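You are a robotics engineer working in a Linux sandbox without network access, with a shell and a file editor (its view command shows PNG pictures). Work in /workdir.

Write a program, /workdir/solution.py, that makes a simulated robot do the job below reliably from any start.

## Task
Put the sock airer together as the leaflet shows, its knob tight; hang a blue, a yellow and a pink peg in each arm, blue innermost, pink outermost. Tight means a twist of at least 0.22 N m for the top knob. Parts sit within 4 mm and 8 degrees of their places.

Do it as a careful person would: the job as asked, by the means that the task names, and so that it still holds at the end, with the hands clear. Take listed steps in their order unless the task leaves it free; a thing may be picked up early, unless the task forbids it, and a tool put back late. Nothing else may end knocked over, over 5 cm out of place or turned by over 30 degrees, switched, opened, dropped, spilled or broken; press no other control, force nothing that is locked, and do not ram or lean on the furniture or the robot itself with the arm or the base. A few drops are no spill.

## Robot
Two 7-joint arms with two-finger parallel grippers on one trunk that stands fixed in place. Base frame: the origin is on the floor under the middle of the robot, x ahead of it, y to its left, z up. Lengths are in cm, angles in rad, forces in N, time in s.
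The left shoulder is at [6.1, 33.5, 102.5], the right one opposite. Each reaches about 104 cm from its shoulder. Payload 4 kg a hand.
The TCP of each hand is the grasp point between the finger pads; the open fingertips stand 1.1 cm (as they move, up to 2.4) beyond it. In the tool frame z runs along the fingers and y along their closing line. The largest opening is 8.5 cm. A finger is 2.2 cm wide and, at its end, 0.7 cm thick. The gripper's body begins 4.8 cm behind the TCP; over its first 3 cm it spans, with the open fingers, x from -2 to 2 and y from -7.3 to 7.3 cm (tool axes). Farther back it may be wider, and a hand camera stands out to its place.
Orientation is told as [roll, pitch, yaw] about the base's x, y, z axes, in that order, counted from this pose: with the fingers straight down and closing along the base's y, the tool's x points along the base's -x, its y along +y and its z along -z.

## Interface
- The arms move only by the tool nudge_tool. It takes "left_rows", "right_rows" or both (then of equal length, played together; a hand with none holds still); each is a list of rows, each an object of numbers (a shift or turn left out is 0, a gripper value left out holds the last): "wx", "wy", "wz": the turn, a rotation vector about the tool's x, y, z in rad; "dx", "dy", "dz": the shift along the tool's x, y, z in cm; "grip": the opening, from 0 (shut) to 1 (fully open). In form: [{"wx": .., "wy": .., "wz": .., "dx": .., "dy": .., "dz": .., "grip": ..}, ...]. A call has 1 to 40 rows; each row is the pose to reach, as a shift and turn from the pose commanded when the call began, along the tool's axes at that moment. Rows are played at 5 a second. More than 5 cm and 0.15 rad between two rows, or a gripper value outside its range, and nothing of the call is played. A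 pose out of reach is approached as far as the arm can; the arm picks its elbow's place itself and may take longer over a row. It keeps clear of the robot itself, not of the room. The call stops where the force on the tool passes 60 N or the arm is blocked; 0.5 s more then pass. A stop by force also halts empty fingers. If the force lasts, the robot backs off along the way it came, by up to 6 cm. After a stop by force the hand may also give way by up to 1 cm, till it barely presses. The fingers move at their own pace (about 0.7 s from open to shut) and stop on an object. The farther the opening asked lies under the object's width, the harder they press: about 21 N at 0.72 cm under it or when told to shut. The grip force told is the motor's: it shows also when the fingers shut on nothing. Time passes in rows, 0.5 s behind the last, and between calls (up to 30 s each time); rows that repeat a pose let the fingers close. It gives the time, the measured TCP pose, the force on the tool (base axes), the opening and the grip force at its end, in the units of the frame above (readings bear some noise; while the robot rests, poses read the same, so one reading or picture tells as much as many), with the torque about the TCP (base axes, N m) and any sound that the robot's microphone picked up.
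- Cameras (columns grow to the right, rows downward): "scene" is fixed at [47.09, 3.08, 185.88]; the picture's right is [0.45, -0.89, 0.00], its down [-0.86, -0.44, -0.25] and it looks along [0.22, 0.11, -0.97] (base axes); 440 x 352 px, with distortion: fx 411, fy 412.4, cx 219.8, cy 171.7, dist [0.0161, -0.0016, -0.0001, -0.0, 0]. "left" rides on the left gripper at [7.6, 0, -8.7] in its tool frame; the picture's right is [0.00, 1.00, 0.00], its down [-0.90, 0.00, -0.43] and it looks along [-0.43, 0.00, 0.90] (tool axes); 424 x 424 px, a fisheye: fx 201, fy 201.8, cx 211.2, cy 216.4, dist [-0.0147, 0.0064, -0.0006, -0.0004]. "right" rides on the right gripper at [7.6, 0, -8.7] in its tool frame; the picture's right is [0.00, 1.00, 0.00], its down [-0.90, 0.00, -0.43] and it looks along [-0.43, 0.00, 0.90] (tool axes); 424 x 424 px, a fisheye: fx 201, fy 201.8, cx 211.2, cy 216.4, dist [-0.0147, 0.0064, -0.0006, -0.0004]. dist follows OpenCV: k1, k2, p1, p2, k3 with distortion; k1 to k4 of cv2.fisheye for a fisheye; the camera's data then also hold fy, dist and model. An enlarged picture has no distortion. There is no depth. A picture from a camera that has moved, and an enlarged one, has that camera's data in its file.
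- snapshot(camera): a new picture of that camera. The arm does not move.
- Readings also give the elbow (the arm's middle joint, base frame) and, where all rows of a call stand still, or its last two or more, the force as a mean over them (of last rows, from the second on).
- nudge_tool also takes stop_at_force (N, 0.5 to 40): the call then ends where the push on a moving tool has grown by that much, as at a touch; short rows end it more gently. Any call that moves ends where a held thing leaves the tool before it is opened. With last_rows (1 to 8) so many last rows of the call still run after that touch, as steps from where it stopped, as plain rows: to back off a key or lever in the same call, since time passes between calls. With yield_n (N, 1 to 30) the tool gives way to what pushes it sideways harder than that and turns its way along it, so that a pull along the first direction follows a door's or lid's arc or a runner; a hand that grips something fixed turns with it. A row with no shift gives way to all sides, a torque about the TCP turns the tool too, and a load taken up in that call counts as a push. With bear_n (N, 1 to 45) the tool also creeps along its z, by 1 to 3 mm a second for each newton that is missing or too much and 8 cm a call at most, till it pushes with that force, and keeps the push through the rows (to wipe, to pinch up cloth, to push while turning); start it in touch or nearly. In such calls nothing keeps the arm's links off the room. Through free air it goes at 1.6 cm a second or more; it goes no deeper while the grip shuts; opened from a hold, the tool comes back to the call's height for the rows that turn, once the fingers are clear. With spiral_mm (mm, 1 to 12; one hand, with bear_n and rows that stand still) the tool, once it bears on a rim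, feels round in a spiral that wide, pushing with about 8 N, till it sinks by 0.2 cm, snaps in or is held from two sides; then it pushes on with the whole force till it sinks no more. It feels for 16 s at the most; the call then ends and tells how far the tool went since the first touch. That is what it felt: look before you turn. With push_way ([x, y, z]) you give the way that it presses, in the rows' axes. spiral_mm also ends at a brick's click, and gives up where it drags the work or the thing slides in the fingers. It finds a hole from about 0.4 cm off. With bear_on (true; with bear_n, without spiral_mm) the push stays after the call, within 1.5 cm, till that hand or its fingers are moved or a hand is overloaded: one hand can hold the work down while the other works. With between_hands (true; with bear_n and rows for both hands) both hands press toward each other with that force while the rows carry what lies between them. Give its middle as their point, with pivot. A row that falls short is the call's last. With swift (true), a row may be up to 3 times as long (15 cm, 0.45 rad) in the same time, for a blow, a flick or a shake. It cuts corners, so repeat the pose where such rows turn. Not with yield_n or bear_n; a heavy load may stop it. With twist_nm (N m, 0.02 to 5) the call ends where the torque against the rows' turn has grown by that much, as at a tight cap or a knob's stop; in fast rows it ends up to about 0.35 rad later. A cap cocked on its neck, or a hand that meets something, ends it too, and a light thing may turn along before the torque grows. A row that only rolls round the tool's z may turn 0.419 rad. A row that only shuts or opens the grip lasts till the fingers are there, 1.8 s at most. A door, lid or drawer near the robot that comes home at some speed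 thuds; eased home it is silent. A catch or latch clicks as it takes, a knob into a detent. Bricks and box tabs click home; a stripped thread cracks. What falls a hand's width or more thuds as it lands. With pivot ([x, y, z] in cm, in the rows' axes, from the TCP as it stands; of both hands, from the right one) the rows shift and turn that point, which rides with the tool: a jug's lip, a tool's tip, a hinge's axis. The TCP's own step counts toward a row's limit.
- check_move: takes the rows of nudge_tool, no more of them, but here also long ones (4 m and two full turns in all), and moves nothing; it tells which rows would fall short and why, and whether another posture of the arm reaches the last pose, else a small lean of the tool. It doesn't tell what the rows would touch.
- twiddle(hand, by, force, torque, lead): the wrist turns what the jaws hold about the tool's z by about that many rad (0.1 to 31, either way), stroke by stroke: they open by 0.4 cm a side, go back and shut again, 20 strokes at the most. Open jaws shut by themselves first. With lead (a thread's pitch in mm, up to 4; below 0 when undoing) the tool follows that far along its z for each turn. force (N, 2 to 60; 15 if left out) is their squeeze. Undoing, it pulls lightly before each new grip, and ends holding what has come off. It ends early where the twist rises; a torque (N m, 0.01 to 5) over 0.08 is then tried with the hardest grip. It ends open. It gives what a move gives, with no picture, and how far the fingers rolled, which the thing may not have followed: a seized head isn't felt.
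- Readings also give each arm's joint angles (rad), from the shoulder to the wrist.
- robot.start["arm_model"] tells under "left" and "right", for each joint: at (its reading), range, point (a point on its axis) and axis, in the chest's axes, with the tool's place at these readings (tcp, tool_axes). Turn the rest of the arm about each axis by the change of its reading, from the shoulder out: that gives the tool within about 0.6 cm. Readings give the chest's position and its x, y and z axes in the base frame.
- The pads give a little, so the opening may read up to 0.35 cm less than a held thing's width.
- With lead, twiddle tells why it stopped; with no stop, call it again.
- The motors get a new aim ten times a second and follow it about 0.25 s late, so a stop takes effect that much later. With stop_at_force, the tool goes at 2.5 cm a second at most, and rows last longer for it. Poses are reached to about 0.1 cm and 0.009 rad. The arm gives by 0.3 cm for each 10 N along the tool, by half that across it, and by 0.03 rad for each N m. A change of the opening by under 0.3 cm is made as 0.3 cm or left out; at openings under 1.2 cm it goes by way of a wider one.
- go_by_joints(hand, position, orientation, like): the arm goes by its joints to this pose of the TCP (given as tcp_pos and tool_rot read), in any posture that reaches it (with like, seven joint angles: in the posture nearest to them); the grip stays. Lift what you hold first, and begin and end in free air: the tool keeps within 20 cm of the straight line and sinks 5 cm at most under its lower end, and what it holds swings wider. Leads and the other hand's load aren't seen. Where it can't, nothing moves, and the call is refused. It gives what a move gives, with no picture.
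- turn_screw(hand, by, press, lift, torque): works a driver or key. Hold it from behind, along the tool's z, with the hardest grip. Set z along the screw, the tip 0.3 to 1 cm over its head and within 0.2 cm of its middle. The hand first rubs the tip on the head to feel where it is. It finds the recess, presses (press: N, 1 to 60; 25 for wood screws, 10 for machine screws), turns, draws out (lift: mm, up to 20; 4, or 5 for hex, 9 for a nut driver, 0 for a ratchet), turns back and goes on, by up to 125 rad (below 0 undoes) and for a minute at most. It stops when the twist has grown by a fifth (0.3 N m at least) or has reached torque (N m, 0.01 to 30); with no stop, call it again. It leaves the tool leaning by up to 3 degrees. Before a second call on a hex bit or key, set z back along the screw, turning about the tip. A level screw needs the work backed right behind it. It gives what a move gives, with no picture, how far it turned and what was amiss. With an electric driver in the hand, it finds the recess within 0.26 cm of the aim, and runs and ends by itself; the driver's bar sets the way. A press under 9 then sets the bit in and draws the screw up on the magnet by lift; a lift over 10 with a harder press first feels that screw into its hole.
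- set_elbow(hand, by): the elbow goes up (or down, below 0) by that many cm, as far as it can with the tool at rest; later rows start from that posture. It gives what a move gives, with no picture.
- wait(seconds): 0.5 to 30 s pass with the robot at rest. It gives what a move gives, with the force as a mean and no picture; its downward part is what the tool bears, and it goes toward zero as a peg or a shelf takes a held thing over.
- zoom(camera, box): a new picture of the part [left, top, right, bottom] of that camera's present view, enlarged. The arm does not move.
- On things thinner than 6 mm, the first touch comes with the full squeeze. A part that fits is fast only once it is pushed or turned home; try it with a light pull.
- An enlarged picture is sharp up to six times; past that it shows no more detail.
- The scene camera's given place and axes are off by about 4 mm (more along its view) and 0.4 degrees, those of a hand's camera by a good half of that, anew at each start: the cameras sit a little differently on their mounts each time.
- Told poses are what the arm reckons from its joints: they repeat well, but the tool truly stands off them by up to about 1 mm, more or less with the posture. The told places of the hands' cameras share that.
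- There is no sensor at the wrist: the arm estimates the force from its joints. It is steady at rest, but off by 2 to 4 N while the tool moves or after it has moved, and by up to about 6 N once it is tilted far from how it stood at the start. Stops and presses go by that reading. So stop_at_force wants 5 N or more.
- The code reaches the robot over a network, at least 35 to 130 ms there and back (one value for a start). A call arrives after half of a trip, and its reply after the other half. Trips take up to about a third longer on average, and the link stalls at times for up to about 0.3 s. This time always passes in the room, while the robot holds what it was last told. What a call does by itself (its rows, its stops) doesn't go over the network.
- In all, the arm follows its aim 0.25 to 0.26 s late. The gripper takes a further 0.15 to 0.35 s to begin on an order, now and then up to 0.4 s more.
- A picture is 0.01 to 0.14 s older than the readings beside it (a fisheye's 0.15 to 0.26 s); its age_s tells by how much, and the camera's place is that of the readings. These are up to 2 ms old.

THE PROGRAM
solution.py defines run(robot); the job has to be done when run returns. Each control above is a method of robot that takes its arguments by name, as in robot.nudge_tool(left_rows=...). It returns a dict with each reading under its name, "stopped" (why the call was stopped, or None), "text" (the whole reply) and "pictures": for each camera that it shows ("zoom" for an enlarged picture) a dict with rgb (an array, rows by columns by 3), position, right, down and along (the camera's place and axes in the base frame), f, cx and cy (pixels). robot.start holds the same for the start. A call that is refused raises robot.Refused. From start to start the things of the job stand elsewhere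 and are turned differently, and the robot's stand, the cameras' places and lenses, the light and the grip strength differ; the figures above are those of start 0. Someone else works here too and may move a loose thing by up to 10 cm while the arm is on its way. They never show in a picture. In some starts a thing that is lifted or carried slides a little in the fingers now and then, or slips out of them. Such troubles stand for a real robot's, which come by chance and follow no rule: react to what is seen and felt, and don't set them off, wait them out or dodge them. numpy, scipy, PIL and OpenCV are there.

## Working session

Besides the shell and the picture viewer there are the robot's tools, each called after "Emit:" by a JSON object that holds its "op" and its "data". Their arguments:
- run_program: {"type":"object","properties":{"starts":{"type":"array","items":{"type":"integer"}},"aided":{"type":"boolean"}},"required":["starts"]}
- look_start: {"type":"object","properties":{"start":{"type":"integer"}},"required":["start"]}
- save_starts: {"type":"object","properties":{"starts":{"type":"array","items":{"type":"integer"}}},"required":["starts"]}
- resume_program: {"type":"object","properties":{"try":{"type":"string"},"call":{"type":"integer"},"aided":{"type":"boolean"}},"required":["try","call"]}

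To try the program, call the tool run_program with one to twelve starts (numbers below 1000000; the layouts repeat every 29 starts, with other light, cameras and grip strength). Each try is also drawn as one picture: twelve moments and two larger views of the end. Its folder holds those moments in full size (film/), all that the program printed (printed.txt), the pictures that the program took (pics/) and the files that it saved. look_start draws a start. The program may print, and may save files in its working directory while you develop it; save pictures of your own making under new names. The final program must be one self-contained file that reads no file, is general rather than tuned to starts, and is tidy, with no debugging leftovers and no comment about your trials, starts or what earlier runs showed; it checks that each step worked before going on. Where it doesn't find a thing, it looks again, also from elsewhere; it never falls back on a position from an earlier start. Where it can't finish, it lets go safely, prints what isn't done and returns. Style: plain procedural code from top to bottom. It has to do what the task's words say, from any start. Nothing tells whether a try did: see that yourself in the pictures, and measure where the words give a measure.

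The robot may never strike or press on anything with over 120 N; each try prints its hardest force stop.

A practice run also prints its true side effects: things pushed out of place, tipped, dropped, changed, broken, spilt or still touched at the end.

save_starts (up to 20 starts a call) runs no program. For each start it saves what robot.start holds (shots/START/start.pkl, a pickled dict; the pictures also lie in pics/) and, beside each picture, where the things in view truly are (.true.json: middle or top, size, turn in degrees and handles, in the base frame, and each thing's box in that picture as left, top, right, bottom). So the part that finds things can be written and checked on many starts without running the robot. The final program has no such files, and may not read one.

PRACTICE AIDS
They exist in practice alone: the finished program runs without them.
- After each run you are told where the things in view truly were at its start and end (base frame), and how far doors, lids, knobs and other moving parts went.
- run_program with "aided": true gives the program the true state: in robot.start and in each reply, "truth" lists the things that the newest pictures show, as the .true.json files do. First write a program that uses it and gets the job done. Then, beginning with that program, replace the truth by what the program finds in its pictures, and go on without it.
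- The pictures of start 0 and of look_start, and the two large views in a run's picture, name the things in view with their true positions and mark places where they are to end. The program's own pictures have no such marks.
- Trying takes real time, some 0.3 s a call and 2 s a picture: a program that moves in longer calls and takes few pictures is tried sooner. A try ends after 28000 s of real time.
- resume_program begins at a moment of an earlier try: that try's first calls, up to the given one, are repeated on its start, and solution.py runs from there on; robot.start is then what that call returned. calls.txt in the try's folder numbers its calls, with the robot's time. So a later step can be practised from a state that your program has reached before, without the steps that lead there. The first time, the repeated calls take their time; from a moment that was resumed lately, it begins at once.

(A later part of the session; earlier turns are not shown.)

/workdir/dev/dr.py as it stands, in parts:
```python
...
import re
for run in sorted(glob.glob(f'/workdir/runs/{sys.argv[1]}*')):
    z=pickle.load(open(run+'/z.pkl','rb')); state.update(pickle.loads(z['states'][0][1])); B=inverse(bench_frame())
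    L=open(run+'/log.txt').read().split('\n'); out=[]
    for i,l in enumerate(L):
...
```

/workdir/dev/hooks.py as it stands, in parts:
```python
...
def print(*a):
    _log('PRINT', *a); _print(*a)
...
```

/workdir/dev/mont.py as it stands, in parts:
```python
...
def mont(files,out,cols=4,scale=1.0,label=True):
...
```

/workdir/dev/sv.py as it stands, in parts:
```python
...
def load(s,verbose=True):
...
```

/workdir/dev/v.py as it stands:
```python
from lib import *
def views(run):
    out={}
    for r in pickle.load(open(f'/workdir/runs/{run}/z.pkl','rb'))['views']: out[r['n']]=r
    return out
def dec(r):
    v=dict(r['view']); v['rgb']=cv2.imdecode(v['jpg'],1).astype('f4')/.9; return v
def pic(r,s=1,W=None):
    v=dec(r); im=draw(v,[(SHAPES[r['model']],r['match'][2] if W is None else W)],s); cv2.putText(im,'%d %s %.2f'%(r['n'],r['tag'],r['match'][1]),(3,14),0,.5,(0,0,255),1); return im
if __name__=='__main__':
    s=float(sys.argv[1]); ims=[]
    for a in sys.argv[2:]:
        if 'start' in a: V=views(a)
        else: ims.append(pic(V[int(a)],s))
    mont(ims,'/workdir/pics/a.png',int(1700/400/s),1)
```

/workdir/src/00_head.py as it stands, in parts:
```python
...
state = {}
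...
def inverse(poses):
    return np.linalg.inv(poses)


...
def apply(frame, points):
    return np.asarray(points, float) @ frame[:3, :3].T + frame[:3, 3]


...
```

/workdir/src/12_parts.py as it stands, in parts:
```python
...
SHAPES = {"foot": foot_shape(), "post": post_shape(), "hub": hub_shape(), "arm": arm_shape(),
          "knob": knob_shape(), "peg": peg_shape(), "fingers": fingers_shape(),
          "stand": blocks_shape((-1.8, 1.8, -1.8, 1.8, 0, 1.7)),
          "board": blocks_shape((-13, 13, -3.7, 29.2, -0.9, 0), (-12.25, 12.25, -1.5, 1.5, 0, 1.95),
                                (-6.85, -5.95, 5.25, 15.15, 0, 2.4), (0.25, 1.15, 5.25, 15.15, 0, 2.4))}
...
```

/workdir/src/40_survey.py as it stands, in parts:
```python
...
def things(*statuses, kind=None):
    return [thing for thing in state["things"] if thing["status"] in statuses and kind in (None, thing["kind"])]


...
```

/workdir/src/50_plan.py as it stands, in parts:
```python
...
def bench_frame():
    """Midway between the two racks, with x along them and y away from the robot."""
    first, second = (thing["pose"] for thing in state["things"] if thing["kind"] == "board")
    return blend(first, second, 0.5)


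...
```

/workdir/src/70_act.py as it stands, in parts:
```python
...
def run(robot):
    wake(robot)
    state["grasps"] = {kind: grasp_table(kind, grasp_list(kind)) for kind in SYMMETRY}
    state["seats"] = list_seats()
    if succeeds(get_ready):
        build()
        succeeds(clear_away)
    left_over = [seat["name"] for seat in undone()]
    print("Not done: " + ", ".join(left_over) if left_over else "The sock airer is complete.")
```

Emit:
{"op": "run_program", "data": {"starts": [86,25,26,79,80,44], "aided": true}}

```text
start 86: the program ran to its end; ended at 3580 s after 2081 calls; force stops 0; side effects: none; picture: runs/027_start86/film.png
truly, at the start (base frame, cm): airer foot middle [73.8, 9.8, 74.6], turned -119.0 degrees; square post middle [85.8, 37.5, 81.8], turned -90.0 degrees; square hub middle [86.4, -11.0, 74.0], turned -76.0 degrees; slotted arm middle [58.4, 30.2, 72.9], turned 79.0 degrees; slotted arm middle [79.0, 32.0, 73.0], turned -94.0 degrees; slotted arm middle [68.0, -22.5, 73.4], turned -85.0 degrees; slotted arm middle [91.4, -24.5, 73.1], turned 51.0 degrees; pink airer peg middle [63.1, 53.0, 75.9], turned -90.0 degrees; blue airer peg middle [63.1, 48.8, 75.9], turned -90.0 degrees; yellow airer peg middle [63.1, 44.6, 75.9], turned -90.0 degrees; yellow airer peg middle [63.1, 40.4, 75.9], turned -90.0 degrees; pink airer peg middle [63.1, 36.2, 75.9], turned -90.0 degrees; blue airer peg middle [63.1, 32.0, 75.9], turned -90.0 degrees; yellow airer peg middle [63.5, -8.1, 75.9], turned -86.0 degrees; pink airer peg middle [63.8, -12.3, 75.9], turned -86.0 degrees; blue airer peg middle [64.1, -16.5, 75.9], turned -86.0 degrees
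truly, at the end (base frame, cm): airer foot middle [66.8, 11.9, 74.6], turned -88.0 degrees; square post middle [66.8, 11.9, 83.1], turned -88.0 degrees; square hub middle [66.8, 11.9, 88.8], turned -89.0 degrees; slotted arm middle [58.8, 11.8, 89.3], turned -179.0 degrees; slotted arm middle [66.8, 19.9, 89.3], turned 90.0 degrees; slotted arm middle [74.9, 12.0, 89.3], turned 0.0 degrees; slotted arm middle [67.0, 3.9, 89.3], turned -89.0 degrees; pink airer peg middle [67.1, -1.3, 89.1], turned 91.0 degrees; blue airer peg middle [73.0, 12.0, 89.4], turned 0.0 degrees; yellow airer peg middle [66.8, 21.6, 89.1], turned -90.0 degrees; yellow airer peg middle [57.1, 11.7, 89.1], turned -179.0 degrees; pink airer peg middle [66.8, 25.1, 89.1], turned 90.0 degrees; blue airer peg middle [60.6, 11.8, 89.1], turned -180.0 degrees; yellow airer peg middle [71.0, -1.5, 72.6], turned -162.0 degrees; pink airer peg middle [80.0, 12.1, 89.1], turned 0.0 degrees; blue airer peg middle [66.8, 18.1, 89.1], turned -90.0 degrees
Trying again: the right hand did not get round the arm.
Trying again: the right hand did not get hold of the blue peg.
Trying again: the right hand did not get round the blue peg.
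Trying again: the right hand did not get where it was sent.
Trying again: the yellow peg is not where it was.
Trying again: the yellow peg is not where it was.
Trying again: the yellow peg is not where it was.
Trying again: the right hand did not get hold of the yellow peg.
Trying again: the yellow peg is not where it was.
GIVEUP yellow peg
Trying again: no hand can take the pink peg.
The sock airer is complete.

start 25: the program ran to its end; ended at 4393 s after 2549 calls; force stops 0; side effects: airer clip on the floor; picture: runs/027_start25/film.png
truly, at the start (base frame, cm): airer foot middle [68.8, 15.5, 74.6], turned 45.0 degrees; square post middle [80.6, 44.1, 81.8], turned -89.0 degrees; square hub middle [80.8, -7.5, 74.0], turned -80.0 degrees; slotted arm middle [64.9, 36.2, 73.0], turned -81.0 degrees; slotted arm middle [70.8, 51.8, 74.7], turned -89.0 degrees; slotted arm middle [65.3, -16.7, 74.1], turned -63.0 degrees; slotted arm middle [73.1, -19.5, 74.5], turned 98.0 degrees; pink airer peg middle [57.8, 59.4, 75.9], turned -89.0 degrees; blue airer peg middle [57.8, 55.2, 75.9], turned -89.0 degrees; yellow airer peg middle [57.9, 51.0, 75.9], turned -89.0 degrees; yellow airer peg middle [57.9, 46.8, 75.9], turned -89.0 degrees; pink airer peg middle [57.9, 42.6, 75.9], turned -89.0 degrees; blue airer peg middle [58.0, 38.4, 75.9], turned -89.0 degrees; yellow airer peg middle [58.1, -3.0, 75.9], turned -90.0 degrees; pink airer peg middle [58.1, -7.2, 75.9], turned -90.0 degrees; blue airer peg middle [58.1, -11.4, 75.9], turned -90.0 degrees
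truly, at the end (base frame, cm): airer foot middle [68.8, 15.5, 74.6], turned 46.0 degrees; square post middle [68.8, 15.5, 83.1], turned -135.0 degrees; square hub middle [68.8, 15.5, 88.8], turned -45.0 degrees; slotted arm middle [74.6, 21.1, 89.3], turned 44.0 degrees; slotted arm middle [63.2, 21.3, 89.3], turned 134.0 degrees; slotted arm middle [74.5, 9.8, 89.3], turned -45.0 degrees; slotted arm middle [63.1, 9.9, 89.3], turned -135.0 degrees; pink airer peg middle [59.4, 6.2, 89.1], turned -136.0 degrees; blue airer peg middle [73.3, 19.8, 89.2], turned -135.0 degrees; yellow airer peg middle [64.3, 39.8, 73.5], turned -74.0 degrees; yellow airer peg middle [72.4, 24.4, 72.6], turned 77.0 degrees; pink airer peg middle [59.7, 25.0, 89.1], turned 134.0 degrees; blue airer peg middle [64.5, 20.0, 89.1], turned 134.0 degrees; yellow airer peg middle [75.8, 22.3, 90.0], turned 44.0 degrees; pink airer peg middle [44.8, -8.1, 0.6], turned 79.0 degrees; blue airer peg middle [81.3, 9.1, 72.6], turned -118.0 degrees
Trying again: the left hand did not get hold of the arm.
Trying again: the left hand did not get round the arm.
Trying again: the left hand did not get round the arm.
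Trying again: the arm left the right hand.
Trying again: the right hand did not get round the arm.
Trying again: the right hand did not get round the arm.
Trying again: the right hand did not get round the arm.
Trying again: no hand can take the blue peg.
Trying again: no hand can take the blue peg.
Trying again: no hand can take the blue peg.
Trying again: no hand can take the blue peg.
Trying again: no hand can take the blue peg.
GIVEUP blue peg
Trying again: the left hand did not get round the yellow peg.
Trying again: the right hand did not get where it was sent.
Trying again: the yellow peg is not in its place.
Trying again: the yellow peg is not in its place.
Trying again: the yellow peg is not in its place.
GIVEUP yellow peg
Trying again: no pink peg is to be seen.
Trying again: no pink peg is to be seen.
Trying again: no pink peg is to be seen.
Trying again: no pink peg is to be seen.
Trying again: no pink peg is to be seen.
GIVEUP pink peg
The sock airer is complete.

start 26: the program ran to its end; ended at 3749 s after 2374 calls; force stops 0; side effects: none; picture: runs/027_start26/film.png
truly, at the start (base frame, cm): airer foot middle [48.2, 50.9, 74.6], turned -179.0 degrees; square post middle [41.6, 78.4, 81.8], turned -49.0 degrees; square hub middle [76.6, 44.7, 74.0], turned -35.0 degrees; slotted arm middle [24.9, 84.0, 74.1], turned -99.0 degrees; slotted arm middle [38.8, 70.7, 73.4], turned 38.0 degrees; slotted arm middle [68.1, 31.7, 74.7], turned -45.0 degrees; slotted arm middle [72.0, 35.6, 74.7], turned -45.0 degrees; pink airer peg middle [14.3, 75.4, 75.9], turned -49.0 degrees; blue airer peg middle [17.0, 72.2, 75.9], turned -49.0 degrees; yellow airer peg middle [19.7, 69.0, 75.9], turned -49.0 degrees; yellow airer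 peg middle [22.5, 65.8, 75.9], turned -49.0 degrees; pink airer peg middle [25.2, 62.6, 75.9], turned -49.0 degrees; blue airer peg middle [28.0, 59.4, 75.9], turned -49.0 degrees; yellow airer peg middle [57.4, 31.9, 75.9], turned -45.0 degrees; pink airer peg middle [60.3, 28.9, 75.9], turned -45.0 degrees; blue airer peg middle [63.3, 25.9, 75.9], turned -45.0 degrees
truly, at the end (base frame, cm): airer foot middle [53.8, 56.9, 74.6], turned 155.0 degrees; square post middle [53.8, 56.9, 83.1], turned -115.0 degrees; square hub middle [53.8, 56.9, 88.8], turned -26.0 degrees; slotted arm middle [50.3, 49.7, 89.3], turned -116.0 degrees; slotted arm middle [61.0, 53.3, 89.3], turned -26.0 degrees; slotted arm middle [57.3, 64.1, 89.3], turned 64.0 degrees; slotted arm middle [46.7, 60.6, 89.3], turned 153.0 degrees; pink airer peg middle [65.7, 51.1, 89.1], turned -26.0 degrees; blue airer peg middle [56.6, 62.5, 89.1], turned -116.0 degrees; yellow airer peg middle [70.7, 66.3, 72.6], turned 129.0 degrees; yellow airer peg middle [49.6, 48.2, 89.1], turned 64.0 degrees; pink airer peg middle [30.8, 65.9, 73.5], turned -2.0 degrees; blue airer peg middle [83.3, 58.1, 72.6], turned -74.0 degrees; yellow airer peg middle [62.5, 52.6, 89.1], turned 154.0 degrees; pink airer peg middle [50.1, 42.3, 72.6], turned 71.0 degrees; blue airer peg middle [51.1, 51.3, 89.1], turned -116.0 degrees
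Trying again: the hub is not where it was.
Trying again: the blue peg left the left hand.
Trying again: the blue peg is not where it was.
Trying again: the right hand did not get hold of the blue peg.
Trying again: the blue peg left the left hand.
Trying again: the left hand did not get hold of the blue peg.
Trying again: no hand can take the blue peg.
Trying again: no hand can take the blue peg.
Trying again: no hand can take the blue peg.
Trying again: no hand can take the blue peg.
GIVEUP blue peg
Trying again: the yellow peg is not in its place.
Trying again: the left hand did not get where it was sent.
Trying again: the yellow peg left the left hand.
Trying again: the yellow peg has to be taken anew.
Trying again: no hand can take the yellow peg.
Trying again: no hand can take the yellow peg.
Trying again: no hand can take the yellow peg.
Trying again: no hand can take the yellow peg.
Trying again: no hand can take the yellow peg.
GIVEUP yellow peg
Trying again: the pink peg is not where it was.
Trying again: the left hand did not get where it was sent.
Trying again: the left hand did not get where it was sent.
Trying again: the left hand did not get where it was sent.
Trying again: the left hand did not get where it was sent.
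Trying again: the left hand did not get where it was sent.
GIVEUP pink peg
The sock airer is complete.

start 79: the program ran to its end; ended at 2630 s after 1598 calls; force stops 0; side effects: none; picture: runs/027_start79/film.png
truly, at the start (base frame, cm): airer foot middle [73.1, 11.3, 74.6], turned 175.0 degrees; square post middle [79.2, 40.8, 81.8], turned -90.0 degrees; square hub middle [80.2, -10.5, 74.0], turned -76.0 degrees; slotted arm middle [69.2, 45.5, 74.7], turned 168.0 degrees; slotted arm middle [68.6, 31.7, 73.0], turned -57.0 degrees; slotted arm middle [68.7, -26.2, 73.4], turned -15.0 degrees; slotted arm middle [70.7, -14.4, 74.7], turned -86.0 degrees; pink airer peg middle [56.6, 56.5, 75.9], turned -90.0 degrees; blue airer peg middle [56.6, 52.3, 75.9], turned -90.0 degrees; yellow airer peg middle [56.5, 48.1, 75.9], turned -90.0 degrees; yellow airer peg middle [56.5, 43.9, 75.9], turned -90.0 degrees; pink airer peg middle [56.5, 39.7, 75.9], turned -90.0 degrees; blue airer peg middle [56.5, 35.5, 75.9], turned -90.0 degrees; yellow airer peg middle [57.2, -7.5, 75.9], turned -86.0 degrees; pink airer peg middle [57.5, -11.7, 75.9], turned -86.0 degrees; blue airer peg middle [57.8, -15.9, 75.9], turned -86.0 degrees
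truly, at the end (base frame, cm): airer foot middle [62.4, 14.2, 74.6], turned -178.0 degrees; square post middle [62.4, 14.2, 83.1], turned -88.0 degrees; square hub middle [62.4, 14.2, 88.8], turned -89.0 degrees; slotted arm middle [62.4, 22.3, 89.3], turned 90.0 degrees; slotted arm middle [62.7, 6.2, 89.3], turned -87.0 degrees; slotted arm middle [70.5, 14.3, 89.3], turned 1.0 degrees; slotted arm middle [54.4, 14.1, 89.3], turned -179.0 degrees; pink airer peg middle [62.4, 27.5, 89.1], turned 90.0 degrees; blue airer peg middle [62.7, 8.0, 89.1], turned 92.0 degrees; yellow airer peg middle [62.8, 4.5, 89.1], turned 92.0 degrees; yellow airer peg middle [72.1, 14.3, 89.1], turned -179.0 degrees; pink airer peg middle [49.2, 14.1, 89.1], turned 0.0 degrees; blue airer peg middle [56.3, 14.1, 89.1], turned -179.0 degrees; yellow airer peg middle [52.7, 14.1, 89.1], turned -179.0 degrees; pink airer peg middle [75.6, 14.4, 89.1], turned -179.0 degrees; blue airer peg middle [62.4, 20.4, 89.1], turned -90.0 degrees
Trying again: the left hand did not get round the blue peg.
Trying again: the right hand did not get round the yellow peg.
Trying again: the pink peg is not where it was.
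The sock airer is complete.

start 80: the program ran to its end; ended at 3487 s after 2193 calls; force stops 0; side effects: none; picture: runs/027_start80/film.png
truly, at the start (base frame, cm): airer foot middle [72.7, 9.7, 74.6], turned 133.0 degrees; square post middle [81.4, 41.6, 81.8], turned -84.0 degrees; square hub middle [80.0, -10.4, 74.0], turned -76.0 degrees; slotted arm middle [63.6, 45.9, 74.7], turned 82.0 degrees; slotted arm middle [71.0, 48.4, 74.7], turned -84.0 degrees; slotted arm middle [65.1, -14.7, 74.7], turned -86.0 degrees; slotted arm middle [71.2, -26.3, 73.1], turned -92.0 degrees; pink airer peg middle [57.3, 54.7, 75.9], turned -84.0 degrees; blue airer peg middle [57.7, 50.6, 75.9], turned -84.0 degrees; yellow airer peg middle [58.1, 46.4, 75.9], turned -84.0 degrees; yellow airer peg middle [58.5, 42.2, 75.9], turned -84.0 degrees; pink airer peg middle [59.0, 38.0, 75.9], turned -84.0 degrees; blue airer peg middle [59.4, 33.8, 75.9], turned -84.0 degrees; yellow airer peg middle [57.1, -7.5, 75.9], turned -86.0 degrees; pink airer peg middle [57.4, -11.7, 75.9], turned -86.0 degrees; blue airer peg middle [57.7, -15.9, 75.9], turned -86.0 degrees
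truly, at the end (base frame, cm): airer foot middle [63.1, 13.2, 74.6], turned 94.0 degrees; square post middle [63.1, 13.2, 83.1], turned -86.0 degrees; square hub middle [63.1, 13.2, 88.8], turned -87.0 degrees; slotted arm middle [62.8, 21.3, 89.3], turned 92.0 degrees; slotted arm middle [55.1, 12.8, 89.3], turned -177.0 degrees; slotted arm middle [63.6, 5.2, 89.3], turned -87.0 degrees; slotted arm middle [71.2, 13.7, 89.3], turned 3.0 degrees; pink airer peg middle [62.6, 26.5, 89.1], turned -88.0 degrees; blue airer peg middle [57.0, 12.9, 89.1], turned -177.0 degrees; yellow airer peg middle [62.7, 23.0, 89.1], turned 92.0 degrees; yellow airer peg middle [53.4, 12.6, 89.2], turned -177.0 degrees; pink airer peg middle [50.0, 12.5, 89.1], turned -177.0 degrees; blue airer peg middle [62.9, 19.4, 89.1], turned 93.0 degrees; yellow airer peg middle [85.3, 55.0, 73.5], turned -157.0 degrees; pink airer peg middle [63.9, 0.0, 89.4], turned -87.0 degrees; blue airer peg middle [69.3, 13.6, 89.1], turned 3.0 degrees
Trying again: the left hand did not get hold of the arm.
Trying again: the arm left the left hand.
Trying again: the right hand did not get round the arm.
Trying again: the left hand did not get round the arm.
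Trying again: the blue peg is not where it was.
Trying again: the blue peg is not where it was.
Trying again: the blue peg is not where it was.
Trying again: the blue peg is not where it was.
Trying again: the blue peg is not where it was.
GIVEUP blue peg
Trying again: the right hand did not get round the yellow peg.
Trying again: the left hand did not get round the yellow peg.
Trying again: the right hand did not get round the yellow peg.
Trying again: the right hand did not get round the yellow peg.
Trying again: the yellow peg has to be taken anew.
GIVEUP yellow peg
The sock airer is complete.

start 44: the program ran to its end; ended at 3291 s after 1898 calls; force stops 0; side effects: none; picture: runs/027_start44/film.png
truly, at the start (base frame, cm): airer foot middle [76.2, 23.2, 74.6], turned 135.0 degrees; square post middle [85.2, 46.4, 81.8], turned -95.0 degrees; square hub middle [86.6, -0.7, 74.0], turned 3.0 degrees; slotted arm middle [75.0, 43.1, 73.4], turned -2.0 degrees; slotted arm middle [71.8, 55.8, 73.8], turned -13.0 degrees; slotted arm middle [70.1, -7.2, 74.7], turned 86.0 degrees; slotted arm middle [81.5, -19.7, 73.4], turned -174.0 degrees; pink airer peg middle [63.9, 63.7, 75.9], turned -95.0 degrees; blue airer peg middle [63.5, 59.5, 75.9], turned -95.0 degrees; yellow airer peg middle [63.2, 55.3, 75.9], turned -95.0 degrees; yellow airer peg middle [62.8, 51.1, 75.9], turned -95.0 degrees; pink airer peg middle [62.5, 47.0, 75.9], turned -95.0 degrees; blue airer peg middle [62.2, 42.8, 75.9], turned -95.0 degrees; yellow airer peg middle [64.5, 2.3, 75.9], turned -93.0 degrees; pink airer peg middle [64.3, -1.9, 75.9], turned -93.0 degrees; blue airer peg middle [64.1, -6.1, 75.9], turned -93.0 degrees
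truly, at the end (base frame, cm): airer foot middle [66.6, 22.4, 74.6], turned 101.0 degrees; square post middle [66.5, 22.3, 83.2], turned -169.0 degrees; square hub middle [66.5, 22.3, 88.8], turned -79.0 degrees; slotted arm middle [74.4, 23.8, 89.4], turned 11.0 degrees; slotted arm middle [67.9, 14.4, 89.3], turned -80.0 degrees; slotted arm middle [65.0, 30.2, 89.3], turned 100.0 degrees; slotted arm middle [58.6, 20.8, 89.2], turned -169.0 degrees; pink airer peg middle [53.5, 19.8, 89.0], turned -169.0 degrees; blue airer peg middle [65.4, 28.5, 89.1], turned -80.0 degrees; yellow airer peg middle [76.0, 24.2, 89.2], turned -169.0 degrees; yellow airer peg middle [64.8, 31.9, 89.2], turned -79.0 degrees; pink airer peg middle [72.2, 36.3, 72.9], turned -95.0 degrees; blue airer peg middle [67.6, 16.3, 89.1], turned 100.0 degrees; yellow airer peg middle [57.0, 20.5, 89.0], turned 11.0 degrees; pink airer peg middle [64.3, -1.9, 75.9], turned -93.0 degrees; blue airer peg middle [60.4, 21.2, 89.1], turned -169.0 degrees
Trying again: no hand can take the blue peg.
Trying again: no hand can take the blue peg.
Trying again: no hand can take the blue peg.
Trying again: no hand can take the blue peg.
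Trying again: no hand can take the blue peg.
GIVEUP blue peg
Trying again: the right hand did not get hold of the yellow peg.
Trying again: the right hand did not get hold of the yellow peg.
Trying again: the pink peg is not where it was.
Trying again: the pink peg is not where it was.
Trying again: the pink peg is not where it was.
Trying again: the pink peg is not where it was.
Trying again: the pink peg is not where it was.
GIVEUP pink peg
The sock airer is complete.
```

```bash
cd /workdir; rm -rf runs/*/pics; export OMP_NUM_THREADS=1 OPENBLAS_NUM_THREADS=1; cat > dev/gu.py <<'E'
"""for each give-up: the last survey crop round the loose peg, and the last close-up"""
from v import *
import re
ims=[]
for run in sorted(glob.glob(f'/workdir/runs/{sys.argv[1]}*')):
    z=pickle.load(open(run+'/z.pkl','rb')); L=open(run+'/log.txt').read().split('\n'); V={r['n']:r for r in z['views']}
    for i,l in enumerate(L):
        if 'GIVEUP' not in l and 'Not done' not in l: continue
        c=int(l.split()[0]); name=re.search(r'(GIVEUP|done:) ([a-z ]+)',l)[2]; k=max(k for k,(n,s) in enumerate(z['states']) if n<c); state.update(pickle.loads(z['states'][k][1])); B=inverse(bench_frame())
        P=[t for t in things('loose') if t['name']==name]
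        print(run[14:],'call',c,'state',k,name,[(apply(B@t['pose'],SHAPES[t['kind']]['middle']).round(1).tolist(),(B@t['pose'])[:3,2].round(1).tolist()) for t in P],'foot',apply(B,things('fitted')[0]['pose'][:3,3]).round()[:2])
        n=[int(m[1]) for x in L[:i] for m in [re.search(r' v(\d+) loose',x)] if m][-1]
        if 'no hand' not in L[i-1] and 'to be seen' not in L[i-1]:
            im=pic(V[n],.7); cv2.putText(im,run[23:],(3,40),0,.7,(0,0,255),2); ims.append(im)
mont(ims,'/workdir/pics/a.png',7,1)
E
cd dev; python gu.py 027
```

```text
027_start25 call 1253 state 28 blue peg [([8.7, 22.7, -0.2], [-0.5, -0.9, 0.1])] foot [ 2. 10.]
027_start25 call 1731 state 37 yellow peg [([-7.1, 13.8, -0.2], [0.3, 1.0, 0.1]), ([-22.5, 6.3, 0.7], [0.2, -1.0, 0.1]), ([36.2, 14.5, 0.9], [-0.8, -0.5, 0.1])] foot [ 2. 10.]
027_start25 call 2547 state 48 pink peg [] foot [ 2. 10.]
027_start26 call 922 state 22 blue peg [([18.6, 38.0, -0.3], [-0.5, -0.9, 0.1]), ([-5.7, 34.7, -0.3], [0.1, -1.0, 0.1])] foot [ 0. 15.]
027_start26 call 1991 state 38 yellow peg [([3.9, 34.2, -0.3], [0.1, 1.0, 0.1])] foot [ 0. 15.]
027_start26 call 2372 state 49 pink peg [([-23.3, 4.9, -0.2], [0.7, -0.7, 0.1]), ([7.6, 2.7, 0.6], [0.9, 0.5, -0.1]), ([25.4, 6.6, 1.1], [-0.4, -0.9, -0.0])] foot [-1. 15.]
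027_start44 call 1109 state 24 blue peg [([30.2, 5.2, 0.0], [-1.0, 0.1, 0.1])] foot [-0.  3.]
027_start44 call 1896 state 42 pink peg [([-14.3, 7.7, 0.1], [1.0, -0.0, 0.1]), ([32.9, 2.1, 2.9], [0.0, 0.0, 1.0]), ([24.3, 2.3, 2.9], [-0.0, 0.0, 1.0])] foot [0. 3.]
027_start80 call 1020 state 24 blue peg [([-50.2, 30.8, -0.3], [1.0, 0.2, 0.1])] foot [1. 5.]
027_start80 call 1751 state 36 yellow peg [([-9.2, 5.9, -0.2], [-0.1, 1.0, 0.1])] foot [1. 5.]
027_start86 call 1512 state 32 yellow peg [([13.8, 7.4, -0.2], [0.9, 0.3, 0.1])] foot [1. 4.]
```

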